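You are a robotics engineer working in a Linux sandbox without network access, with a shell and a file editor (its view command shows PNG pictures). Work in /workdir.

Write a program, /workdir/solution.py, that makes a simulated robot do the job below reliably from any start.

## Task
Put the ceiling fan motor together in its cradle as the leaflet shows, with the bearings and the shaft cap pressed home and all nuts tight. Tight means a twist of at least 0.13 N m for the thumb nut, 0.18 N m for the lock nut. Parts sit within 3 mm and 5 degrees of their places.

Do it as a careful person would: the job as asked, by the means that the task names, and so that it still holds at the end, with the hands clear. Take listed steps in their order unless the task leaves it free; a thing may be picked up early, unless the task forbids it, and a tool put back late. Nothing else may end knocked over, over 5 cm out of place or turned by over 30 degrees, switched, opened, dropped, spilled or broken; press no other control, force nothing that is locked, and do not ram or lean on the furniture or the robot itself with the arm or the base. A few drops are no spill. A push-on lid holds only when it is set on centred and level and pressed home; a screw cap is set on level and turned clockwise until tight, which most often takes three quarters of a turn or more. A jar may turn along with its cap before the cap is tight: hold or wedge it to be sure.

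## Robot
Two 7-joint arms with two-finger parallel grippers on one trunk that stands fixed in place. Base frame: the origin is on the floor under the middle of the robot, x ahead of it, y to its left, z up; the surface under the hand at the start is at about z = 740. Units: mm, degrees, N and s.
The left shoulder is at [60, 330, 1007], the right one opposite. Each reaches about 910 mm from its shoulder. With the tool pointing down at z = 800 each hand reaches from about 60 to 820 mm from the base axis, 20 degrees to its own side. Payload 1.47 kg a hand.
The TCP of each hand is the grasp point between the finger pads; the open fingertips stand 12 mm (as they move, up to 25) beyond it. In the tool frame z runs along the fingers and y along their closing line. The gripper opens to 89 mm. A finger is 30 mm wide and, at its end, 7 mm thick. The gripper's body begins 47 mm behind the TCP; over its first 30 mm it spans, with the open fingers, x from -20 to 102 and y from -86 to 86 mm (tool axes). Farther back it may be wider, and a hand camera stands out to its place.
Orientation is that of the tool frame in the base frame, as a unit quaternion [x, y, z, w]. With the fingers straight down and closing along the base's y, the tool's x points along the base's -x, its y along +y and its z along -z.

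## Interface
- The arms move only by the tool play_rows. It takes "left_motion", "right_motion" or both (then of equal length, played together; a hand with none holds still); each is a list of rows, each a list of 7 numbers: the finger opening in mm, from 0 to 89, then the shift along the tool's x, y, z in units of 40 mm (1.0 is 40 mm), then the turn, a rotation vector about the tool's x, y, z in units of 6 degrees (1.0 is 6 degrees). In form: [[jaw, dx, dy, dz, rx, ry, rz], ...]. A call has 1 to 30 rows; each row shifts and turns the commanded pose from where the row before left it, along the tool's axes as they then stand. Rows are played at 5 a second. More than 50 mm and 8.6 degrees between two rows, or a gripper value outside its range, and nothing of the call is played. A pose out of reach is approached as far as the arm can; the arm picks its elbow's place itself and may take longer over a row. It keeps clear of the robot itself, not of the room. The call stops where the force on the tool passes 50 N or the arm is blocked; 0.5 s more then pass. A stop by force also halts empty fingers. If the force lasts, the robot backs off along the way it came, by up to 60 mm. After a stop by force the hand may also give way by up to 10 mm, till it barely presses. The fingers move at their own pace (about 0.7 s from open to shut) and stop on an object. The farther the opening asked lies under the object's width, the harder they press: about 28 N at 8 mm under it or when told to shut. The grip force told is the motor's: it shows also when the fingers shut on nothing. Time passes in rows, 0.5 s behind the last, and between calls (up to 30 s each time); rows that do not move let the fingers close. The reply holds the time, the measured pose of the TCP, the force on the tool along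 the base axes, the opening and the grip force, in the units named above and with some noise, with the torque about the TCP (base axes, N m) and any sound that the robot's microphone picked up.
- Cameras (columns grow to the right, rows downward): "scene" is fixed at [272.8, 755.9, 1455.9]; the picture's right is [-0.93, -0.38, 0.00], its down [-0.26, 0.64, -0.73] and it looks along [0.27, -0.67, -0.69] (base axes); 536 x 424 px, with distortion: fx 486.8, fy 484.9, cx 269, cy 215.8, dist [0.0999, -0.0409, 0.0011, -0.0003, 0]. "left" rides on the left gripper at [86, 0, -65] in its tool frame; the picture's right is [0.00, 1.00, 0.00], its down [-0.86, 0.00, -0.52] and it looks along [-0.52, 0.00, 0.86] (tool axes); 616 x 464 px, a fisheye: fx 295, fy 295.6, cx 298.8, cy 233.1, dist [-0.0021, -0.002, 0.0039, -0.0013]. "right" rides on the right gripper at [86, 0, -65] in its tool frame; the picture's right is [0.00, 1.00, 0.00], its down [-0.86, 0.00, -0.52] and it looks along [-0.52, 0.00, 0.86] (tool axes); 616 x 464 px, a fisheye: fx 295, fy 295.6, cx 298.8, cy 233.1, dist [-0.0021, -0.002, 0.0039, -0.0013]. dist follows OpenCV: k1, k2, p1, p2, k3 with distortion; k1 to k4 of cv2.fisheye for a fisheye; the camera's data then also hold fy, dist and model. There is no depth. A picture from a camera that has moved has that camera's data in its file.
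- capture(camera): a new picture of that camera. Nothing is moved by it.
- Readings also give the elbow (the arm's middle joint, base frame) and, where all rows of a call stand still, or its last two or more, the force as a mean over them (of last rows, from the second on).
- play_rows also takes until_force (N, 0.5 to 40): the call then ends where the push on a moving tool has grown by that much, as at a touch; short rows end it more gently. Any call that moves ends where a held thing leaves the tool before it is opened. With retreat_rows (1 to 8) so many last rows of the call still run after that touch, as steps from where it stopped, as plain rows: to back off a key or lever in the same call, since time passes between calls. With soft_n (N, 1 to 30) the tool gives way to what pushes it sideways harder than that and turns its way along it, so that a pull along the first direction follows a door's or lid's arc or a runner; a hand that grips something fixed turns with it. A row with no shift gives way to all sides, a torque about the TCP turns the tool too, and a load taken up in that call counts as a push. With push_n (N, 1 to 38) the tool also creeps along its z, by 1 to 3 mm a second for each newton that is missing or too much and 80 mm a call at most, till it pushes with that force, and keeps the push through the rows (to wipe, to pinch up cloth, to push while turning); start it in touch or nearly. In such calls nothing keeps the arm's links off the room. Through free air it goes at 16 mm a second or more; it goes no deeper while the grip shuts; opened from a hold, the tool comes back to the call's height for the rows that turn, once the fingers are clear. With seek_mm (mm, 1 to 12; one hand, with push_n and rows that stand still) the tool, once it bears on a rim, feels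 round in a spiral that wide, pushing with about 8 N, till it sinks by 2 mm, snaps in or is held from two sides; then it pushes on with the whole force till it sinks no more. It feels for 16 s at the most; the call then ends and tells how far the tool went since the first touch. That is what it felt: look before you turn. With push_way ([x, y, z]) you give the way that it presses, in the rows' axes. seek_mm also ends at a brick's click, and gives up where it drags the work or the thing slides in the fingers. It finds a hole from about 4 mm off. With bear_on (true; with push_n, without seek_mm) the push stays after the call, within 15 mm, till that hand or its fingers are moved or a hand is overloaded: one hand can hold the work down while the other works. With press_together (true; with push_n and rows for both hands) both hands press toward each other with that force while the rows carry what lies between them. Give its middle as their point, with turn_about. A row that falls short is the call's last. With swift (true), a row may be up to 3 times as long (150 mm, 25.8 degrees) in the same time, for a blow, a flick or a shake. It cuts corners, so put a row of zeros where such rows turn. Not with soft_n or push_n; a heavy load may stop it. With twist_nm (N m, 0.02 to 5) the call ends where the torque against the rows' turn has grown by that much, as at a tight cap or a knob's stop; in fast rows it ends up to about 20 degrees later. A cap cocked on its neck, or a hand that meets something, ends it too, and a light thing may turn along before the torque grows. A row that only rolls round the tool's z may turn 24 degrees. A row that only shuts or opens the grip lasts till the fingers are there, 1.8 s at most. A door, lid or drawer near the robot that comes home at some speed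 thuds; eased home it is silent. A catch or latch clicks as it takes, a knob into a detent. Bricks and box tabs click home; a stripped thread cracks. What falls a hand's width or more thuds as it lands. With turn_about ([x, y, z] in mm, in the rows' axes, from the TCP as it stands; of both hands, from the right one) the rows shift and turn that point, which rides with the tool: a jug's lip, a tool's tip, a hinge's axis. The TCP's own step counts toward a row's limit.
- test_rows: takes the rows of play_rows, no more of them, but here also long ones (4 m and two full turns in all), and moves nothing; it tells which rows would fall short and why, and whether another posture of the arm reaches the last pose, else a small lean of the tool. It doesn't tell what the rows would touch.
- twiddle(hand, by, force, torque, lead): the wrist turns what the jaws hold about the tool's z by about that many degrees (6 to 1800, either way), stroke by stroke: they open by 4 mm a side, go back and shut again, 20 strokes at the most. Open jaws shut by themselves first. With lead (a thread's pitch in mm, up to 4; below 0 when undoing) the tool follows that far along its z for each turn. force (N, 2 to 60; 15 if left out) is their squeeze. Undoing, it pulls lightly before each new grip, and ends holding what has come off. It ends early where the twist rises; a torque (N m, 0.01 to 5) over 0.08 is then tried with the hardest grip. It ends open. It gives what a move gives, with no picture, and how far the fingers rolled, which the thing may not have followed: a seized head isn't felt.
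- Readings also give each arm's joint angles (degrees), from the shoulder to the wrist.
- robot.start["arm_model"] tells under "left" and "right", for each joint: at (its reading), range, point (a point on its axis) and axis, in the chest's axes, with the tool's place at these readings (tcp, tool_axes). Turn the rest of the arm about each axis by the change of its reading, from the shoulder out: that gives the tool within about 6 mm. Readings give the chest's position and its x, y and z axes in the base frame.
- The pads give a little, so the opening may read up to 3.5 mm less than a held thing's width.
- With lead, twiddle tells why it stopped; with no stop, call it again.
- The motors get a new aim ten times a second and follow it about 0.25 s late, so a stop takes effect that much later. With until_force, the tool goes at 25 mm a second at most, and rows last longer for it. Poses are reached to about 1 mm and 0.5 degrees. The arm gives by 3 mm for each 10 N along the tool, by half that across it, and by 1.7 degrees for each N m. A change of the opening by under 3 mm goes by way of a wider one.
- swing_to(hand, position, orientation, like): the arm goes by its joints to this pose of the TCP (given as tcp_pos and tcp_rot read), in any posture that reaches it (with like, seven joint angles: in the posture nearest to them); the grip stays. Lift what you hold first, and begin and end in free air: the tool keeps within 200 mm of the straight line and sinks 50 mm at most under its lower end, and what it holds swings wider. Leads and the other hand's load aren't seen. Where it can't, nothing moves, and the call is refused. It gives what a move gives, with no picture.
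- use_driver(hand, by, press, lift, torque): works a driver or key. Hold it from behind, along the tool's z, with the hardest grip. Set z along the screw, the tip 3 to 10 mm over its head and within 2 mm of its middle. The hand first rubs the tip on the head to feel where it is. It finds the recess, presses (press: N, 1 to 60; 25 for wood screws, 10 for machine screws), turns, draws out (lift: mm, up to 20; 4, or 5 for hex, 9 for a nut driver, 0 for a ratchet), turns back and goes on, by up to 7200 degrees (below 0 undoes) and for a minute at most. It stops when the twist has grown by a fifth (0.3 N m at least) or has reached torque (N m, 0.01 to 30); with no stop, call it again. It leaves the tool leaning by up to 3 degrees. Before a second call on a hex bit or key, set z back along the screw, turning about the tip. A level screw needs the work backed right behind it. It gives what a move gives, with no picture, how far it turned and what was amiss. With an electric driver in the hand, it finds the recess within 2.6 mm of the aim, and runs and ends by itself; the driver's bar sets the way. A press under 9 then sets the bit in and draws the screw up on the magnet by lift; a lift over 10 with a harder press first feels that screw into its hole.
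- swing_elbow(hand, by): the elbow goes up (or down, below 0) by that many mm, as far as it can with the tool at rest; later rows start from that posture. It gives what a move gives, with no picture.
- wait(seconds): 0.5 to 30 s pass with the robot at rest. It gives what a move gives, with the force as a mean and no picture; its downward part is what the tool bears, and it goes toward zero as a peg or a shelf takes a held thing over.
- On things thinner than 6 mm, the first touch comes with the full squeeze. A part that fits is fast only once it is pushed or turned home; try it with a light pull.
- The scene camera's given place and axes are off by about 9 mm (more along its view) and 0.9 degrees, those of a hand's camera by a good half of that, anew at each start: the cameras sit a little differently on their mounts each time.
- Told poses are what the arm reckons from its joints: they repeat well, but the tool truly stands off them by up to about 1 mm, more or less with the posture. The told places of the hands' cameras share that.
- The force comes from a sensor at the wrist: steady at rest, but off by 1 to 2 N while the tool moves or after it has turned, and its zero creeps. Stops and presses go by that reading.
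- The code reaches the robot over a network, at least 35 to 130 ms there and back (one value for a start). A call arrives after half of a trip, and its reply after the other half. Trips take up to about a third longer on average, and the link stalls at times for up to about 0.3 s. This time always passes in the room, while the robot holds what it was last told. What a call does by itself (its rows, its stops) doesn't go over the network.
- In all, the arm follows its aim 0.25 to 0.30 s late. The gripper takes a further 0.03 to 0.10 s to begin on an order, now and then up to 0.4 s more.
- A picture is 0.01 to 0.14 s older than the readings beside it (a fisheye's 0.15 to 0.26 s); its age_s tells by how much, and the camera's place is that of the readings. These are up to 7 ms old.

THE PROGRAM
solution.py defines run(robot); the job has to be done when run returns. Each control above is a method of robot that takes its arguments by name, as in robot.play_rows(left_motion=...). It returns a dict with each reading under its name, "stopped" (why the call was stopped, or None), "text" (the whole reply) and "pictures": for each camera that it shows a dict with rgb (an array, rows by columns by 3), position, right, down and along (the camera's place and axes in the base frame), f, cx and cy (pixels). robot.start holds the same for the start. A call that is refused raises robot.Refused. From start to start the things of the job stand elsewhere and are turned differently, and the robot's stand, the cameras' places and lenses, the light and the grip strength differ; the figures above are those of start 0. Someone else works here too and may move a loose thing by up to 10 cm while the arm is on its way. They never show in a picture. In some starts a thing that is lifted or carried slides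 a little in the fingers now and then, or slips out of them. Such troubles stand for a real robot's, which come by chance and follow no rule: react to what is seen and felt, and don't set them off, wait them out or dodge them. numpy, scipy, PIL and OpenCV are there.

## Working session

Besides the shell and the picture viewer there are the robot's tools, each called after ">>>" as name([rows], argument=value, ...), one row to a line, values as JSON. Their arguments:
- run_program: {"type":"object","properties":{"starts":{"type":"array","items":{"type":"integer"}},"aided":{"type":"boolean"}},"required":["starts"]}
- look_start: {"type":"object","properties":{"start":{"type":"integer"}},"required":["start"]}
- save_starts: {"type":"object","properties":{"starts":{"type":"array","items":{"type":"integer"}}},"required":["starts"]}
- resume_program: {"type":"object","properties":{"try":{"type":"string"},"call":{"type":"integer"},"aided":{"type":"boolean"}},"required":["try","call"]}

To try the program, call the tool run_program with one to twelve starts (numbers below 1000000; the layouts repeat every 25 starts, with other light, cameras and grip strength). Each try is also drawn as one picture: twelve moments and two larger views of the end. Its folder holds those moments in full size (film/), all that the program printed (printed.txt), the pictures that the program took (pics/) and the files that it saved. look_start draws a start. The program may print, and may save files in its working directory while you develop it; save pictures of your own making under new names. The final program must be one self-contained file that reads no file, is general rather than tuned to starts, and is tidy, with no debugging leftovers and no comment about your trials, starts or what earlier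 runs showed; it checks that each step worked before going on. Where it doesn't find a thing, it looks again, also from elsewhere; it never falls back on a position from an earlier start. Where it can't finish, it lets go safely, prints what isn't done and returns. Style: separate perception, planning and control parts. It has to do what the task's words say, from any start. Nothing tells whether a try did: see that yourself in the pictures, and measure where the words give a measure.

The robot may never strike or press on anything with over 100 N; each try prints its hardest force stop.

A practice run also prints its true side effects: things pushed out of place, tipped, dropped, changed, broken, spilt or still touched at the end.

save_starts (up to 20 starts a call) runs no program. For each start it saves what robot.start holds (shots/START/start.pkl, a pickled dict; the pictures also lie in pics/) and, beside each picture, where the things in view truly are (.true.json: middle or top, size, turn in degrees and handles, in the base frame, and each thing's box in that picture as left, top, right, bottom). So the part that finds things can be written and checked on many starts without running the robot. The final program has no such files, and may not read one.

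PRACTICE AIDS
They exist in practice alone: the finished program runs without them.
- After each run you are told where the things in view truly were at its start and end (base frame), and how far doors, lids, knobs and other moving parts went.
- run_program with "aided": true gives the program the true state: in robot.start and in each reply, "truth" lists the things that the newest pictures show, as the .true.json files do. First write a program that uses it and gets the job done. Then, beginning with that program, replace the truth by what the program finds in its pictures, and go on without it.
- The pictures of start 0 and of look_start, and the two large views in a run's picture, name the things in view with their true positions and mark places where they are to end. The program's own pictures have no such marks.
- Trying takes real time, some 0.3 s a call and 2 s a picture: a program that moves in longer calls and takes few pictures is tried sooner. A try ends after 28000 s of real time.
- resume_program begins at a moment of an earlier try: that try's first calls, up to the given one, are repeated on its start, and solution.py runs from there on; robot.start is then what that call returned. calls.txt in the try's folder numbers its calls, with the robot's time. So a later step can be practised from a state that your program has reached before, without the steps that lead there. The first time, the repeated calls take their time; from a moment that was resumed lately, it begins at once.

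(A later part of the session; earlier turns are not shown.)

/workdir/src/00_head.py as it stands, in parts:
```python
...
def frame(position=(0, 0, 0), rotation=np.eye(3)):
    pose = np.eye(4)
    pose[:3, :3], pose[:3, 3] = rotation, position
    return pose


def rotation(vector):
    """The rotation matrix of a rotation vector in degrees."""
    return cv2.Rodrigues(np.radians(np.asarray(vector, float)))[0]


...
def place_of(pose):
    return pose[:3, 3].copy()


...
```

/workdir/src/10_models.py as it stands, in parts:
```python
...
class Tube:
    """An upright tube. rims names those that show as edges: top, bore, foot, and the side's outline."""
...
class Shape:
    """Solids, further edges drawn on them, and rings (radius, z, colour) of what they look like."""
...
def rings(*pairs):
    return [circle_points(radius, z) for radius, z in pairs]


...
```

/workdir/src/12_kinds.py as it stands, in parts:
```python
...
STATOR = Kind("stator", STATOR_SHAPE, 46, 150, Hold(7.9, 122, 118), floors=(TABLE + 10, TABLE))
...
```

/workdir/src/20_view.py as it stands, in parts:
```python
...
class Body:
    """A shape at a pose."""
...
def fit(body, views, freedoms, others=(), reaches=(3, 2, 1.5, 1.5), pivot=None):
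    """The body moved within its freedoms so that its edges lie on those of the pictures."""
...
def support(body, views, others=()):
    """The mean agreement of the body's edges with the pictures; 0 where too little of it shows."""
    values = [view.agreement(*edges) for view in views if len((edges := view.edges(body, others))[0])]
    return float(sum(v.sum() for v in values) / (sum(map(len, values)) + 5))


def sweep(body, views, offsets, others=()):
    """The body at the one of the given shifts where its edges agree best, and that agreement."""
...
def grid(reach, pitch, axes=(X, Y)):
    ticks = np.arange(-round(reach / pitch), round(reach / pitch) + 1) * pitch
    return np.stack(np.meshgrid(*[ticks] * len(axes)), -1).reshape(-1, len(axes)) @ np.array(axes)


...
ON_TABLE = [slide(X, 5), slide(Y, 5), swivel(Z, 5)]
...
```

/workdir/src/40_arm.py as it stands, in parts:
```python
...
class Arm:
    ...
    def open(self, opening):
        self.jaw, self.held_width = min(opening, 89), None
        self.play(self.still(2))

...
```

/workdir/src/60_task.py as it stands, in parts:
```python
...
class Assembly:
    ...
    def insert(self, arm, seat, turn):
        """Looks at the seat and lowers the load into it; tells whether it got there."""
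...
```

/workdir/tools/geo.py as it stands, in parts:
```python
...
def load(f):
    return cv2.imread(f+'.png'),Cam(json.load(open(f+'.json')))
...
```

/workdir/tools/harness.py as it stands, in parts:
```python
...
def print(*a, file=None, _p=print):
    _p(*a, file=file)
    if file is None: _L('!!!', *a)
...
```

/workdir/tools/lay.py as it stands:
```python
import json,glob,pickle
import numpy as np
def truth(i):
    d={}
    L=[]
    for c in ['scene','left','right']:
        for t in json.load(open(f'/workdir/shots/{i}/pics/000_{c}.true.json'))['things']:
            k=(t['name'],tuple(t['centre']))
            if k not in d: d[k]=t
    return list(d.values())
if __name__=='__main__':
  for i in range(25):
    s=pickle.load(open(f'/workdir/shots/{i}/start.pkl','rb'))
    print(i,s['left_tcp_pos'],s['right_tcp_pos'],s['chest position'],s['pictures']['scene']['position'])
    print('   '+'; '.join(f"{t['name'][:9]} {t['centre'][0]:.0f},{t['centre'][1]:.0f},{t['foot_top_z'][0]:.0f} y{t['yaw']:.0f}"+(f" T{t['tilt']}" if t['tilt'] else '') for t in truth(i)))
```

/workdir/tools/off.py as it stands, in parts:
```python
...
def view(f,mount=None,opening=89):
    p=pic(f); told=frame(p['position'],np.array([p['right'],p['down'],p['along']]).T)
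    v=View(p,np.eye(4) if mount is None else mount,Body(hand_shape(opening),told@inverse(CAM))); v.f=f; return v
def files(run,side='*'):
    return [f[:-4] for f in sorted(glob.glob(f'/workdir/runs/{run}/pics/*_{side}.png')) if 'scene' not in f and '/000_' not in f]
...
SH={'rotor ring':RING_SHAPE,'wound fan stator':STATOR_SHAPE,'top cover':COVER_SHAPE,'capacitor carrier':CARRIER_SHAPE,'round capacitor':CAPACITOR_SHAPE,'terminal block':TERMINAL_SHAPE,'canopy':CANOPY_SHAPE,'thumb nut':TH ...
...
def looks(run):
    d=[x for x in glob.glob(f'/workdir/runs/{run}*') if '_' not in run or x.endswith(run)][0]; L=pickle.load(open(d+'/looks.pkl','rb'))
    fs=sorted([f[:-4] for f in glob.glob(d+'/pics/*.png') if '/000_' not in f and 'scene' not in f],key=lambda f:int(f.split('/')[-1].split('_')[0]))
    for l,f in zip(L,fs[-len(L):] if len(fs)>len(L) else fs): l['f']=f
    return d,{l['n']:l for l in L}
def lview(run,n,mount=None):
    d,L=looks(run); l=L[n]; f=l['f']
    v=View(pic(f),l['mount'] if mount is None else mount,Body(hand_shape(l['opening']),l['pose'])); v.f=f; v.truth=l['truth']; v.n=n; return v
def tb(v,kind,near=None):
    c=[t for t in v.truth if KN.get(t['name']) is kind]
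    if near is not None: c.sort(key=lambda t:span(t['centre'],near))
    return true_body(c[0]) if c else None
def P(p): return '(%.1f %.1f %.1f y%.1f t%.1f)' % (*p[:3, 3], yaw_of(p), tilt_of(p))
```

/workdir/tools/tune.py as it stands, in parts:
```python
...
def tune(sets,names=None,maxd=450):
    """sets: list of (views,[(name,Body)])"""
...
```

```bash
cd /workdir; cat src/60_task.py; cat tools/harness.py tools/build.py tools/off.py tools/tune.py tools/mont.py; cat /tmp/t13.py /tmp/t14.py
```

```text
# ======================================================================================
# The task
# ======================================================================================

ATTEMPTS = 5


class Assembly:
    """The steps of the leaflet."""

    def __init__(self, cell):
        self.cell = cell

    def step(self, seat):
        """Puts the next part in its seat and makes it fast."""
        part = self.persist(self.install, seat)
        if seat.kind in PRESSES:
            self.persist(self.press_home, seat, part)
        elif seat.kind is THUMB:
            self.persist(self.tighten_thumb_nut, seat, part)
        elif seat.kind is LOCK:
            self.persist(self.tighten_lock_nut, seat, part)

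    def persist(self, action, seat, *more):
        for attempt in range(ATTEMPTS):
            try:
                return action(seat, *more, attempt)
            except Setback as setback:
                print(f"{seat.kind.name}: {setback}")
                if attempt == ATTEMPTS - 1:
                    raise
                self.cell.withdraw()
                if isinstance(setback, Missing) and not more:
                    self.cell.search(seat.kind)

    def goal(self, seat, height):
        return seat_pose(seat, self.cell.assembled(seat.on).pose, height)

    def install(self, seat, attempt):
        cell = self.cell
        choices = [(way, part) for part in cell.loose if part.kind is seat.kind
                   for way in cell.planner.transfers(part, self.goal(seat, seat.rest), TABLE + seat.stop)]
        if not choices:
            raise Missing("no such part is seen within reach")
        way, part = sorted(choices, key=lambda choice: choice[0].cost)[min(2 * attempt, len(choices) - 1)]
        arm = cell.engage(way.side)
        cell.pick(arm, part, way.hand)
        arm.sounds.clear()
        if not any(self.insert(arm, seat, way.turn) for _ in range(3)):
            raise Setback("it does not go into its seat")
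        cell.release(arm)
        part.pose = self.goal(seat, seat.rest) @ upright(0, 0, 0, way.turn)
        cell.built.append(part)
        try:
            self.confirm(arm, part)
        except Setback:
            cell.built.remove(part)
            cell.loose.append(part)
            raise
        return part

    def insert(self, arm, seat, turn):
        """Looks at the seat and lowers the load into it; tells whether it got there."""
        cell, spin = self.cell, upright(0, 0, 0, turn)
        load, reference = cell.loads[arm.side], cell.assembled(BASE if seat.on is STATOR else seat.on)
        hover = cell.planner.clear_of_all(self.goal(seat, seat.entry) @ spin @ inverse(load.grip), cell.burden(arm))
        cell.travel(arm, hover)
        targets = [reference.body] + ([shaft_tip(cell.assembled(STATOR))] if seat.over_shaft else [])
        views = cell.sight(arm, hover, targets, cell.bodies())
        cell.regard_load(arm, views)
        held = [Body(seat.kind.shape, view.hand.pose @ load.grip) for view in views]
        views = [view.masked(body) for view, body in zip(views, held)]
        seen = sharpen(reference, views, cell.bodies(reference))
        level = seen[2, 3] - reference.pose[2, 3]
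        reference.pose, mouth = raised(seen, -level), None
        if seat.over_shaft:
            stator = cell.assembled(STATOR)
            foot = place_of(seen) + (stator.place[2] - reference.place[2]) * Z
            stator.pose = raised(stator_seen(stator, foot, views, cell.bodies(stator)), -level)
            mouth = place_of(shaft_tip(stator).pose)
        goal = raised(self.goal(seat, seat.rest), level) @ spin
        poses = way_down(seat, goal, place_of(goal) if mouth is None else mouth)
        return self.lower(arm, seat, poses, TABLE + seat.stop + level)

    def lower(self, arm, seat, poses, stop):
        """Lowers the load through its poses, feeling for the way where it meets something."""
        grip, offset, seeks = self.cell.loads[arm.side].grip, np.zeros(3), 0
        hand = inverse(grip)

        def foot():
            return place_of(arm.pose @ grip)

        arm.move(raised(poses[0], max(0, foot()[2] - poses[0][2, 3])) @ hand)
        arm.touch(poses[0] @ hand, stride=5)
        arm.settle(poses[0] @ hand, place_of(grip))
        for pose in poses[1:]:
            while foot()[2] > pose[2, 3] + 1 and arm.touch(shifted(pose, offset) @ hand) and foot()[2] > stop:
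                stuck, seeks = foot(), seeks + 1
                if seat.kind is COVER and stuck[2] < stop + 17:
                    self.swivel_onto_studs(arm, foot)
                    hand = inverse(pose) @ shifted(arm.pose, place_of(pose) - foot())
                if foot()[2] > stuck[2] - 2:
                    arm.press(7, seek_mm=3)
                arm.ease_off()
                if foot()[2] > max(stuck[2] - 1.5, stop) or seeks > 3:
                    return False
                offset += (foot() - stuck) * (1, 1, 0)
        arm.press(10 if seat.kind in PRESSES else 5)
        return foot()[2] < stop

    def swivel_onto_studs(self, arm, foot):
        """Turns the cover a little to and fro, with a light push, until its holes take the studs."""
        start = foot()
        for angle in (0.7, -0.7, -0.7, -0.7, 0.7, 0.7, 0.7, 0.7):
            poses = [turned(arm.pose, Z * angle * share, start) for share in np.linspace(0, 1, 5)]
            arm.press(5, [rows_along(pair, arm.jaw, 8)[0] for pair in zip(poses, poses[1:])] + arm.still(2))
            if foot()[2] < start[2] - 2:
                break

    def confirm(self, arm, part):
        """Rises from a part that has been let go, and checks by sight that it lies in its place."""
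        cell = self.cell
        cell.rise(arm)
        others = cell.bodies(part)
        seen = inspect(part, cell.sight(arm, arm.pose, [part.body], others), others)
        if seen.merit < 0.2:
            raise Missing("it is not to be seen in its seat")
        if span(seen.place, part.place) > 3 or abs(seen.place[2] - part.place[2]) > 3 or tilt_of(seen.pose) > 5:
            part.pose = upright(*seen.place, yaw_of(seen.pose))
            raise Setback("it does not lie in its seat")
        part.pose = upright(*seen.place[:2], part.place[2], yaw_of(seen.pose))

    def reach_in(self, arm, tool, opening):
        """Brings a hand down to a pose in the assembly."""
        arm.open(opening)
        self.cell.travel(arm, raised(tool, 30))
        arm.settle(raised(tool, 25))
        if arm.touch(tool, 5, 4):
            raise Setback("the hand met something on its way down")
        arm.settle(tool)

    def press_home(self, seat, part, attempt):
        """Presses a part with the fingertips, unless it was heard to snap home while held."""
        cell, hold = self.cell, PRESSES[seat.kind]
        busy = next((arm for arm in cell.arms.values() if arm.side not in cell.parked), None)
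        if busy and busy.sounds[-1:] == ["snap"] and seat.kind is not RED:
            return
        stances = cell.planner.stances(part.pose, hold, [part])
        if not stances:
            raise Setback("no hand can press on it")
        _, side, tool = min(stances, key=lambda stance: stance[0] + sum(gap(cell.arms[stance[1]].pose, stance[2])) / 100)
        arm = cell.engage(side)
        self.reach_in(arm, raised(tool, 9), hold.width)
        arm.touch(raised(tool, -3))
        arm.press(18 + 4 * attempt)
        proud = arm.pose[2, 3] - tool[2, 3]
        arm.ease_off()
        cell.rise(arm)
        if abs(proud) > 2 and arm.sounds[-1:] != ["snap"]:
            raise Setback("it does not go home")

    def nut_stance(self, seat, nut):
        """The hand's pose for turning a nut, at any yaw."""
        height = TABLE + seat.home + THREADS[seat.kind].tips + fingertip(seat.kind.hold.width)
        return frame((*nut.place[:2], height), pointing_down(0))

    def aim(self, arm, kind, pose):
        """Rolls the open hand about a nut, to a pose."""
        roll = self.cell.kinematics[arm.side].roll
        arm.jaw = kind.hold.width + 8
        arm.roll(roll(arm.pose) - roll(pose), arm.pose[2, 3] - pose[2, 3])
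        arm.settle(pose, tolerance=0.6)

    def stroke(self, arm, kind, first, angle):
        """Turns a nut by one stroke; tells whether it went lightly."""
        self.aim(arm, kind, first)
        arm.jaw = 0
        arm.roll(angle, THREADS[kind].pitch * angle / 360, twist_nm=0.08)
        if abs(arm.opening - kind.hold.width) > 2.5:
            raise Setback("the nut is not between the fingers")
        return not arm.stopped

    def wrench(self, arm, kind, first, angle, tries):
        """Turns a nut with the hardest grip; tells whether it resisted with its torque twice in a row."""
        resisted = 0
        for _ in range(tries):
            self.aim(arm, kind, first)
            resisted = resisted + 1 if arm.twiddle(angle, THREADS[kind].torque, THREADS[kind].pitch) else 0
            if resisted == 2:
                return True
        return False

    def tighten_thumb_nut(self, seat, nut, attempt):
        cell, stance = self.cell, self.nut_stance(seat, nut)
        outward = bearing(nut.place - cell.assembled(BASE).place)
        strokes = {side: cell.planner.stroke(side, stance, outward) for side in SIDES}
        side = max(SIDES, key=lambda side: strokes[side][1] - 25 * (side in cell.parked))
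        first, angle = strokes[side]
        arm = cell.engage(side)
        self.reach_in(arm, first, THUMB.hold.width + 10)
        left = 1.3 * 360 * (seat.rest - seat.home) / THREADS[THUMB].pitch
        for _ in range(3):
            while left > 0 and self.stroke(arm, THUMB, first, angle):
                left -= angle
            if self.wrench(arm, THUMB, first, 50, 3):
                nut.pose = raised(nut.pose, TABLE + seat.home - nut.place[2])
                return self.confirm(arm, nut)
        raise Setback("it does not get tight")

    def turn_carrier(self, arm, first, angle, wanted, period, tolerance):
        """Spins the stator by the lock nut until the carrier has a yaw. With a short period only clockwise."""
        cell, carrier = self.cell, self.cell.assembled(CARRIER)
        for _ in range(8):
            arm.open(LOCK.hold.width + 8)
            low = arm.pose
            arm.move(raised(low, 45), 15)
            seen = recognise(carrier, [cell.look(arm)], cell.bodies(carrier), 2)
            carrier.pose = upright(*carrier.place, yaw_of(seen.pose))
            arm.touch(low, 5, 5)
            off = wrap(yaw_of(seen.pose) - wanted, period)
            if abs(off) < tolerance:
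                return
            off = off % period if period < 360 else off
            start = first if off > 0 else turned(first, -Z * angle, place_of(first))
            self.stroke(arm, LOCK, start, np.clip(off + 2 * np.sign(off), -angle, angle))
        raise Setback("the carrier does not turn into place")

    def tighten_lock_nut(self, seat, nut, attempt):
        """Runs the nut down, then tightens it while the other hand keeps the carrier and the stator from turning."""
        cell, stance, carrier = self.cell, self.nut_stance(seat, nut), self.cell.assembled(CARRIER)
        brakes = cell.planner.brakes(carrier)
        if not brakes:
            raise Setback("no hand can hold the carrier")
        _, side, facing, rim = brakes[min(attempt, len(brakes) - 1)]
        arm, brake = cell.engage(other_side(side)), cell.arms[side]
        first, angle = cell.planner.stroke(arm.side, stance)
        self.reach_in(arm, first, LOCK.hold.width + 10)
        needed = 360 * (nut.place[2] - TABLE - seat.home) / THREADS[LOCK].pitch + 200
        for _ in range(int(np.ceil(needed / angle))):
            self.stroke(arm, LOCK, first, angle)
        nut.pose = raised(nut.pose, TABLE + seat.home - nut.place[2])
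        self.turn_carrier(arm, first, angle, facing + 90, 180, 10)
        beside = frame(place_of(first), pointing_down(facing + 20))
        self.aim(arm, LOCK, beside)
        brake.open(0)
        outside = shifted(rim, 110 * heading(facing) + 60 * Z)
        cell.travel(brake, outside)
        brake.move(raised(rim, 15), 15)
        brake.settle(raised(rim, 15))
        brake.touch(raised(rim, -5))
        brake.press(14, bear_on=True)
        tight = self.wrench(arm, LOCK, beside, 40, 10)
        brake.follow([raised(rim, 20), outside], 15)
        cell.park(brake)
        if not tight:
            raise Setback("it does not get tight")
        self.turn_carrier(arm, first, angle, CARRIER_YAW, 360, 2)
        self.confirm(arm, nut)


def run(robot):
    cell, todo = Cell(robot), list(SEATS)
    try:
        cell.get_acquainted()
        while todo:
            Assembly(cell).step(todo[0])
            todo.pop(0)
    except Setback as setback:
        print(f"Stopped, as {setback}. Not done: {', '.join(seat.kind.name for seat in todo)}.")
    try:
        cell.withdraw()
    except Setback as setback:
        print(f"The hands could not be taken away, as {setback}.")


# ---------------- development harness ----------------
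import pickle as _pk, sys as _sys, time as _tm, traceback as _tb, base64 as _b64, zlib as _zl, resource as _rs, io as _io
np.set_printoptions(suppress=True, linewidth=250, precision=1)
_log = open('log.txt', 'w', buffering=1)
_S = dict(n=0, t=0, truth=[], looks=[], ind=0)
_KINDS = {k.name: k for k in (BASE, RED, RING, STATOR, BLUE, COVER, THUMB, CARRIER, LOCK, TERMINAL, CAPACITOR, CANOPY, CAP)}
_TN = {'stator': 'wound fan stator', 'carrier': 'capacitor carrier', 'capacitor': 'round capacitor'}
def _L(*a): print('%4d %6.1f' % (_S['n'], _S['t']), *a, file=_log)
def _P(p): return '(%.1f %.1f %.1f y%.1f t%.1f)' % (*p[:3, 3], yaw_of(p), tilt_of(p))
def _T(kind, near):
    c = [t for t in _S['truth'] if t['name'] == _TN.get(kind.name, kind.name)]
    if not c: return ''
    t = min(c, key=lambda t: span(t['centre'], near)); p = np.array(t['centre'], float); y = t['yaw']
    if kind in (BASE, COVER): y += 90; p = p - 9.5 * heading(y)
    if kind is CARRIER: y += 180
    return 'TRUE(%.1f %.1f %.0f..%.0f y%.0f t%.0f)' % (p[0], p[1], *t['foot_top_z'], wrap(y), t['tilt'])
class _Spy:
    def __init__(s, r): s.r = r; s.start = r.start; s.Refused = r.Refused
    def __getattr__(s, name):
        def f(**k):
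            _S['n'] += 1
            r = getattr(s.r, name)(**k); _S['t'] = r.get('time', _S['t'])
            if name == 'capture': _S['truth'] = r.get('truth', [])
            return r
        return f
_call = Arm.call
def _lcall(s, control, **k):
    try: _call(s, control, **k)
    finally:
        rows = k.get(s.side + '_motion'); o = {a: (round(b, 2) if isinstance(b, float) else b) for a, b in k.items() if a not in (s.side + '_motion', 'push_way', 'hand', 'position', 'orientation', 'like')}
        tx = ' / '.join(l for l in s.text.split('\n') if not l.startswith(('time', 'left_', 'right_', 'chest', 'truth')) and 'joints allow' not in l)
        if control != 'wait' or tx:
            _L('  .', s.side[0], _sys._getframe(2).f_code.co_name if rows else control, len(rows) if rows else '', o or '', '%.1f %.1f %.1f y%.1f l%.0f' % (*s.pose[:3, 3], hand_yaw(s.pose), 180 - tilt_of(s.pose)), 'o%.1f' % s.opening, 'F', s.force, tx.split('; the commanded')[0][:230])
Arm.call = _lcall
_look = Arm.look
def _llook(s):
    v = _look(s); v.n = _S['n']
    _S['looks'].append(dict(n=_S['n'], side=s.side, pose=s.pose, opening=s.opening, mount=s.mount, truth=_S['truth']))
    _pk.dump(_S['looks'], open('looks.pkl', 'wb')); return v
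Arm.look = _llook
def _wrapf(name, show):
    f = globals()[name]
    def g(*a, **k):
        r = f(*a, **k); _L(name, show(r, *a)); return r
    globals()[name] = g
def _N(views): return [getattr(v, 'n', 0) for v in views]
_wrapf('recognise', lambda r, p, v, *a: '%s %s was %s now %s m%.2f %s' % (p.kind.name, _N(v), _P(p.pose), _P(r.pose), r.merit, _T(p.kind, r.place)))
_wrapf('sharpen', lambda r, p, v, o: '%s %s was %s now %s s%.2f %s' % (p.kind.name, _N(v), _P(p.pose), _P(r), support(Body(p.kind.shape, r), v, o), _T(p.kind, r[:3, 3])))
_wrapf('grip_seen', lambda r, k, g, v: '%s %s was %s now %s s%.2f %s' % (k.name, _N(v), _P(v[-1].hand.pose @ g), _P(v[-1].hand.pose @ r), support(Body(k.shape, v[-1].hand.pose @ r), v[-1:]), _T(k, v[-1].hand.pose[:3, 3])))
_wrapf('stator_seen', lambda r, p, f, v, o: '%s tip %s s%.2f %s' % (_P(r), transform(r, (0, 0, 150)), support(shaft_tip(Part(STATOR, r)), v, o), _T(STATOR, f)))
_wrapf('inspect', lambda r, p, v, o: '%s %s want %s seen %s m%.2f %s' % (p.kind.name, _N(v), _P(p.pose), _P(r.pose), r.merit, _T(p.kind, r.place)))
_wrapf('find_parts', lambda r, *a: '; '.join('%s %.0f,%.0f m%.2f' % (p.kind.name, *p.place[:2], p.merit) for p in r))
def _wrapm(cls, name, show):
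    f = getattr(cls, name)
    def g(*a, **k):
        _L('#', name, show(*a)); return f(*a, **k)
    setattr(cls, name, g)
_wrapm(Cell, 'pick', lambda c, arm, p, h: '%s %s lean %.0f' % (p.kind.name, arm.side, 180 - tilt_of(h)))
_wrapm(Assembly, 'lower', lambda s, arm, seat, poses, stop: '%s .. %s stop %.1f, tool-foot %.1f' % (_P(poses[0]), _P(poses[-1]), stop, arm.pose[2, 3] - (arm.pose @ s.cell.loads[arm.side].grip)[2, 3]))
for _n in ('press_home', 'tighten_thumb_nut', 'tighten_lock_nut', 'turn_carrier'): _wrapm(Assembly, _n, lambda *a: '')
for _n in ('withdraw', 'search', 'put_back'): _wrapm(Cell, _n, lambda *a: '')
def _state(c):
    pp = lambda L: [(p.kind.name, p.pose, p.merit) for p in L]
    return dict(loose=pp(c.loose), built=pp(c.built), relief=c.relief.heights.astype(np.float32), mounts={s: a.mount for s, a in c.arms.items()}, parked=c.parked, start={k: v for k, v in c.arms['left'].robot.start.items() if k in ('arm_model', 'chest position', 'chest axes')}, n=_S['n'], jaws={s: a.jaw for s, a in c.arms.items()})
_step = Assembly.step
def _lstep(s, seat):
    i = SEATS.index(seat); _L('=== STEP', i, seat.kind.name, 'cpu %.0f mem %d' % (_tm.process_time(), _rs.getrusage(0).ru_maxrss / 1024), _tm.ctime()[11:19])
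    if i >= _STOP: raise Setback('dev stop')
    _pk.dump(_state(s.cell), open('state%d.pkl' % i, 'wb')); _step(s, seat)
Assembly.step = _lstep
def print(*a, file=None, _p=print):
    _p(*a, file=file)
    if file is None: _L('!!!', *a)
_run = run
def run(robot):
    spy = _Spy(robot)
    try:
        if not _RESUME: return _run(spy)
        st = _pk.loads(_zl.decompress(_b64.b64decode(_RESUME))); spy.start = {**robot.start, **st['start']}; _S['n'] = st['n']
        def acq(c):
            c.loose, c.built = ([Part(_KINDS[k], p, m) for k, p, m in st[L]] for L in ('loose', 'built')); c.relief.heights = st['relief']; c.parked = st['parked']
            for s, a in c.arms.items(): a.mount[:] = st['mounts'][s]; a.jaw = st['jaws'][s]; c.look(a)
        Cell.get_acquainted = acq
        step = Assembly.step
        Assembly.step = lambda s, seat: step(s, seat) if SEATS.index(seat) >= len(st['built']) - 1 else None
        _run(spy)
    except Exception:
        _tb.print_exc(file=_log); print('CRASH', _tb.format_exc()[-400:])
    finally:
        _L('=== END cpu %.0f' % _tm.process_time(), _tm.ctime()[11:19])
"""build.py [final] [stop=N] [resume=RUN:STEP]"""
import sys,glob,zlib,base64,pickle
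o=dict(a.split('=') for a in sys.argv[1:] if '=' in a)
s=''.join(open(f).read() for f in sorted(glob.glob('/workdir/src/[0-9]*.py')))
if 'final' not in sys.argv:
    R=''
    if 'resume' in o:
        run,step=o['resume'].split(':'); b=open(glob.glob(f'/workdir/runs/{run}*/state{step}.pkl')[0],'rb').read(); R=base64.b64encode(zlib.compress(b)).decode(); print('resume at call',pickle.loads(b)['n'])
    s+='\n_STOP=%d\n_RESUME=%r\n'%(int(o.get('stop',99)),R)+open('/workdir/tools/harness.py').read()
compile(s,'solution.py','exec'); open('/workdir/solution.py','w').write(s); print(len(s.split('\n')),'lines')
"""offline helpers: loads the src files into this namespace"""
import glob,json,os,sys,time,pickle
sys.path.insert(0,'/workdir/tools')
for f in sorted(glob.glob('/workdir/src/[0-9]*.py')): exec(compile(open(f).read(),f,'exec'))
from mont import mont,lab
import lay
np.set_printoptions(suppress=True,linewidth=200,precision=2)
CAM=frame((86,0,-65),np.array([[0,1,0],[-.8563,0,-.5165],[-.5165,0,.8563]]).T)
def pic(f):
    p=json.load(open(f+'.json')); p['rgb']=cv2.imread(f+'.png')[...,::-1]; return p
def view(f,mount=None,opening=89):
    p=pic(f); told=frame(p['position'],np.array([p['right'],p['down'],p['along']]).T)
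    v=View(p,np.eye(4) if mount is None else mount,Body(hand_shape(opening),told@inverse(CAM))); v.f=f; return v
def files(run,side='*'):
    return [f[:-4] for f in sorted(glob.glob(f'/workdir/runs/{run}/pics/*_{side}.png')) if 'scene' not in f and '/000_' not in f]
def overlay(v,bodies,others=(),size=400,gamma=0.75,pad=0.6,col=(0,255,0)):
    P=np.vstack([v.project(v.edges(b,[o for o in [*others,*bodies] if o is not b])[0]) for b in bodies]); im=cv2.imread(v.f+'.png')
    if len(P)==0: return cv2.resize(im,(size,size))
    m=(P.min(0)+P.max(0))/2; h=(P.max(0)-P.min(0)).max()*pad+6; s=size/2/h
    T=np.array([[s,0,size/2-s*m[0]],[0,s,size/2-s*m[1]]]); im=cv2.warpAffine(im,T,(size,size),flags=cv2.INTER_CUBIC)
    im=np.clip(255*(im/255.)**gamma,0,255).astype(np.uint8)
    for q in P: cv2.circle(im,tuple(np.int32((T@np.r_[q,1])*16)),14,col,-1,cv2.LINE_AA,4)
    return im
SH={'rotor ring':RING_SHAPE,'wound fan stator':STATOR_SHAPE,'top cover':COVER_SHAPE,'capacitor carrier':CARRIER_SHAPE,'round capacitor':CAPACITOR_SHAPE,'terminal block':TERMINAL_SHAPE,'canopy':CANOPY_SHAPE,'thumb nut':THUMB_SHAPE,'red bearing':RED_SHAPE,'blue bearing':BLUE_SHAPE,'lock nut':LOCK_SHAPE,'shaft cap':CAP_SHAPE,'bottom cover':BASE_SHAPE}
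def true_body(t):
    c=np.array(t['centre']); y=t['yaw']; n=t['name']
    if n in('bottom cover','top cover'): y=y+90; c=c-9.5*heading(y)
    if n=='capacitor carrier': y=y+180
    return Body(SH[n],upright(c[0],c[1],t['foot_top_z'][0],y))
def truth(n):
    T={(t['name'],tuple(t['centre'])):t for t in lay.truth(n%25)}
    for f in glob.glob('/workdir/runs/023_start*/truth.json'):
        if int(f.split('start')[1].split('/')[0])%25==n%25: T.update({(t['name'],tuple(t['centre'])):t for t in json.load(open(f))})
    return [t for t in T.values() if t['name'] in SH]
KN={'rotor ring':RING,'wound fan stator':STATOR,'top cover':COVER,'capacitor carrier':CARRIER,'round capacitor':CAPACITOR,'terminal block':TERMINAL,'canopy':CANOPY,'thumb nut':THUMB,'red bearing':RED,'blue bearing':BLUE,'lock nut':LOCK,'shaft cap':CAP,'bottom cover':BASE}
import lib0
CHEST=frame((0,0,1007))
KIN={s:Kinematics(lib0.MODEL[s],CHEST) for s in('left','right')}
@lru_cache(None)
def looks(run):
    d=[x for x in glob.glob(f'/workdir/runs/{run}*') if '_' not in run or x.endswith(run)][0]; L=pickle.load(open(d+'/looks.pkl','rb'))
    fs=sorted([f[:-4] for f in glob.glob(d+'/pics/*.png') if '/000_' not in f and 'scene' not in f],key=lambda f:int(f.split('/')[-1].split('_')[0]))
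    for l,f in zip(L,fs[-len(L):] if len(fs)>len(L) else fs): l['f']=f
    return d,{l['n']:l for l in L}
def lview(run,n,mount=None):
    d,L=looks(run); l=L[n]; f=l['f']
    v=View(pic(f),l['mount'] if mount is None else mount,Body(hand_shape(l['opening']),l['pose'])); v.f=f; v.truth=l['truth']; v.n=n; return v
def tb(v,kind,near=None):
    c=[t for t in v.truth if KN.get(t['name']) is kind]
    if near is not None: c.sort(key=lambda t:span(t['centre'],near))
    return true_body(c[0]) if c else None
def P(p): return '(%.1f %.1f %.1f y%.1f t%.1f)' % (*p[:3, 3], yaw_of(p), tilt_of(p))
import sys; sys.path.insert(0,'/workdir/tools')
from off import *
def tune(sets,names=None,maxd=450):
    """sets: list of (views,[(name,Body)])"""
    acc={}
    for V,A in sets:
        for name,b in A:
            if names and name not in names: continue
            for k,(P,Tn) in enumerate(b.shape.fixed):
                sh=Shape(*b.shape.solids); sh.edges=lambda eye,P=P,Tn=Tn:(P,Tn)
                for v in V:
                    if np.linalg.norm(v.eye-place_of(b.pose))>maxd: continue
                    p,g,o,w=v.measure(Body(sh,b.pose),[x for _,x in A if x is not b],1.5)
                    if not len(p): continue
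                    q=transform(inverse(b.pose),p); idx=np.linalg.norm(q[:,None]-P[None],axis=2).argmin(1); t=Tn[idx]
                    out=np.cross(t,Z)@b.pose[:3,:3].T
                    acc.setdefault((name,k),[]).append(np.c_[(g*out).sum(1),g[:,2],o,w])
    last=None
    for (name,k),L in acc.items():
        D=np.vstack(L); P,Tn=SH[name].fixed[k]
        s=robust_step(D[:,:2],D[:,2],D[:,3],np.zeros(2),0.4); c=P.mean(0); closed=abs(Tn.mean(0)).max()<0.01
        if name!=last: print('\n'+name,end=': '); last=name
        if abs(Tn[0,2])<0.5: print((f"[r{np.linalg.norm(P[0]-c):.1f} z{c[2]:.1f}" if closed else f"[line{np.round(c)}")+f" {s[0]:+.2f} {s[1]:+.2f} w{D[:,3].mean():.2f}]",end=' ')
    print()
if __name__=='__main__':
    OUT=pickle.load(open('/workdir/view/cal.pkl','rb')); sets=[]
    for (n,side),(m,A) in OUT.items():
        if (n,side)==(118,'left'): continue
        V=[view(f,m) for f in files(f'023_start{n}',side)]
        B=calibrate(V,[Body(SH[a],p) for a,p in A],(2,1.5,1.5)); OUT[n,side]=(m,[(a,b.pose) for (a,_),b in zip(A,B)])
        for v in V: v.colour=None
        sets.append((V,[(a,b) for (a,_),b in zip(A,B)]))
    pickle.dump(OUT,open('/workdir/view/cal.pkl','wb'))
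    tune(sets)
import cv2,numpy as np,sys
def mont(ims,cols,out='/workdir/view/a.png',size=None):
    if size: ims=[cv2.resize(i,size,interpolation=cv2.INTER_CUBIC) for i in ims]
    h=max(i.shape[0] for i in ims); w=max(i.shape[1] for i in ims)
    ims=[cv2.copyMakeBorder(i,0,h-i.shape[0],0,w-i.shape[1],cv2.BORDER_CONSTANT) for i in ims]
    while len(ims)%cols: ims.append(np.zeros_like(ims[0]))
    cv2.imwrite(out,np.vstack([np.hstack(ims[r:r+cols]) for r in range(0,len(ims),cols)]))
def lab(im,t):
    im=np.ascontiguousarray(im); cv2.putText(im,str(t),(4,16),0,0.55,(0,255,255),1); return im
if __name__=='__main__':
    import glob
    fs=sorted(glob.glob(sys.argv[1]))
    if len(sys.argv)>3: fs=eval('fs['+sys.argv[3]+']')
    mont([lab(cv2.imread(f),f.split('/')[-1]) for f in fs],int(sys.argv[2]))
import sys; sys.path.insert(0,'/workdir/tools')
from off import *
run='024_start1'; d,L=looks(run)
for side in ('left','right'):
    m=np.eye(4)
    V=[lview(run,n,m) for n,l in L.items() if l['side']==side and n<56]
    T={}
    for v in V:
        for k in (BASE,RED,RING,COVER,BLUE,CARRIER,CANOPY):
            if tb(v,k): T[k]=tb(v,k)
    B=list(T.values())
    B=calibrate(V,B,True)
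    for i in range(3): B=calibrate(V,B,False)
    print(side,place_of(m),rotation_vector(m),'was',place_of(L[V[0].n]['mount']),rotation_vector(L[V[0].n]['mount']))
    for (k,t),b in zip(T.items(),B): print('  ',k.name,place_of(t.pose)[:2],(place_of(b.pose)-place_of(t.pose))[:2],'%.1f'%wrap(yaw_of(b.pose)-yaw_of(t.pose)),'%.2f'%support(b,V))
import sys; sys.path.insert(0,'/workdir/tools')
from off import *
run='024_start1'; m=frame((0.2,1.27,0.31),rotation((-0.35,-0.1,-0.42)))
ims=[]
for n in (173,181,192,209,219,227):
    v=lview(run,n,m); b=tb(v,STATOR); b=fit(sweep(b,[v],grid(4,.5))[0],[v],ON_TABLE[:2])
    im=overlay(v,[b],size=520,pad=0.55); ims.append(lab(im,'%d %.2f'%(n,support(b,[v]))))
mont(ims,3)
```

```bash
cd /workdir; ls runs; ls runs/024_start1 | head -30; grep -n "STEP\|!!!" runs/024_start1/log.txt runs/024_start13/log.txt | head -40; python3 /tmp/t14.py
```

```text
003_start6
004_start0
005_start0
006_start0
007_start0
008_start0
009_start0
010_start0
011_start0
012_start0
013_start0
014_start0
015_start0
016_start0
017_start0
018_start0
019_start0
020_start0
021_start0
022_start100
022_start101
022_start102
022_start103
022_start104
022_start105
022_start106
022_start107
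022_start108
022_start109
022_start110
022_start111
023_start112
023_start113
023_start114
023_start115
023_start116
023_start117
023_start118
023_start119
024_start1
024_start13
calls.txt
film
film.png
log.txt
looks.pkl
pics
printed.txt
solution.py
state0.pkl
state1.pkl
state2.pkl
runs/024_start1/log.txt:27:  54   87.3 === STEP 0 red bearing cpu 29 mem 615 08:30:22
runs/024_start1/log.txt:90: 121  183.2 === STEP 1 rotor ring cpu 31 mem 615 08:32:50
runs/024_start1/log.txt:132: 168  241.7 === STEP 2 stator cpu 33 mem 615 08:34:36
runs/024_start1/log.txt:172: 213  295.0 !!! stator: it does not lie in its seat
runs/024_start1/log.txt:228: 271  400.4 !!! stator: the part slipped out of the fingers
runs/024_start1/log.txt:255: 325  487.2 !!! stator: no such part is seen within reach
runs/024_start1/log.txt:280: 377  585.3 !!! stator: no such part is seen within reach
runs/024_start1/log.txt:305: 429  681.9 !!! stator: no such part is seen within reach
runs/024_start1/log.txt:306: 429  681.9 !!! Stopped, as no such part is seen within reach. Not done: stator, blue bearing, top cover, thumb nut, thumb nut, thumb nut, carrier, lock nut, terminal block, capacitor, canopy, shaft cap.
runs/024_start13/log.txt:23:  48   77.8 !!! Stopped, as the right arm fell short by 4 mm: out of reach. Not done: red bearing, rotor ring, stator, blue bearing, top cover, thumb nut, thumb nut, thumb nut, carrier, lock nut, terminal block, capacitor, canopy, shaft cap.
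```

View /workdir/view/a.png

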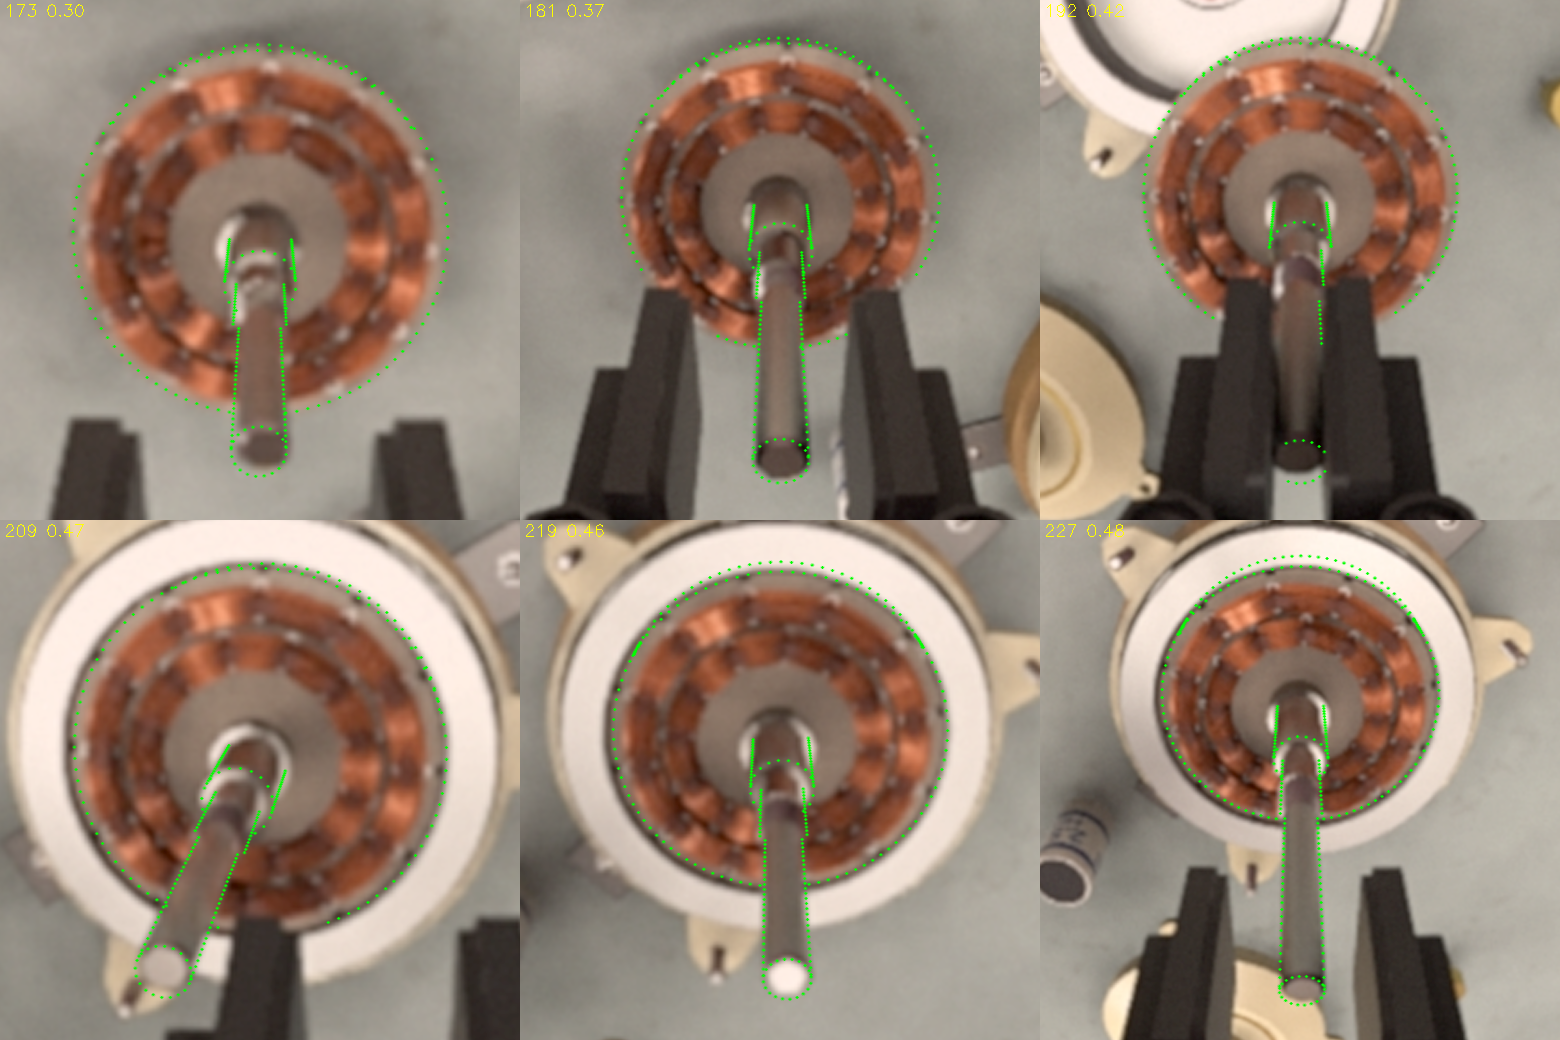

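```bash
cd /workdir; cat > /tmp/t15.py <<'E'
import sys; sys.path.insert(0,'/workdir/tools')
from off import *
import tune, off
run='024_start1'; m=frame((0.2,1.27,0.31),rotation((-0.35,-0.1,-0.42)))
OUT=pickle.load(open('/workdir/view/cal.pkl','rb'))
print(len(OUT), list(OUT)[:4])
S=Shape(Tube(0, 46, 12.5, 30.3), Tube(0, 7.5, 32, 68.5, rims="top side"), Tube(0, 5, 68, 96, rims="side"),
    Tube(0, 3.9, 96, 149, rims="side"), marks=rings((42,35),(21,33),(3.2,150),(10,40)))
tune.SH['wound fan stator']=S
sets=[]
for grp in ((173,181),(192,),(206,209),(219,227)):
    V=[lview(run,n,m) for n in grp if n in looks(run)[1]]
    b=tb(V[0],STATOR); b=Body(S,b.pose); b=fit(sweep(b,V,grid(4,.5))[0],V,ON_TABLE[:2]); print(grp,P(b.pose),P(tb(V[0],STATOR).pose),support(b,V))
    if grp!=(192,): sets.append((V,[('wound fan stator',b)]))
tune.tune(sets)
sets=[]
for (n,side),(mm,A) in OUT.items():
    a=[p for k,p in A if k=='wound fan stator']
    if not a or (n,side)==(118,'left'): continue
    V=[view(f,mm) for f in files(f'023_start{n}',side)]
    V=[v for v in V if np.linalg.norm(v.eye-place_of(a[0]))<450]
    for v in V: v.colour=None
    if V: sets.append((V,[('wound fan stator',fit(Body(S,a[0]),V,ON_TABLE[:2]))]))
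tune.tune(sets)
E
python3 /tmp/t15.py
```

```text
16 [(112, 'left'), (112, 'right'), (113, 'left'), (113, 'right')]
(173, 181) (711.1 149.2 750.0 y-93.0 t0.0) (713.0 148.0 750.0 y-93.0 t0.0) 0.3717428692286041
(192,) (504.6 31.5 788.0 y-110.0 t0.0) (506.0 29.0 788.0 y-110.0 t0.0) 0.41725513326344016
(206, 209) (579.7 21.5 754.0 y-111.0 t0.0) (581.0 20.0 754.0 y-111.0 t0.0) 0.48523661854131933
(219, 227) (580.2 21.2 754.0 y-111.0 t0.0) (581.0 20.0 754.0 y-111.0 t0.0) 0.440290896604144

wound fan stator: [r46.0 z30.3 +0.40 +0.01 w0.51] [r46.0 z12.5 -0.38 +0.24 w0.59] [r7.5 z68.5 -0.05 -0.18 w0.31] [r42.0 z35.0 -0.55 -0.47 w0.50] [r21.0 z33.0 +0.42 -0.21 w0.44] [r3.2 z150.0 -0.08 -0.56 w0.48] [r10.0 z40.0 -0.40 -0.01 w0.37] 

wound fan stator: [r46.0 z30.3 -0.07 +0.20 w0.46] [r46.0 z12.5 -0.21 +1.10 w0.40] [r7.5 z68.5 -0.20 +0.91 w0.29] [r42.0 z35.0 -0.47 -0.62 w0.50] [r21.0 z33.0 +0.60 +0.20 w0.35] [r3.2 z150.0 -0.03 +0.32 w0.32] [r10.0 z40.0 -0.14 +0.18 w0.34] 
```

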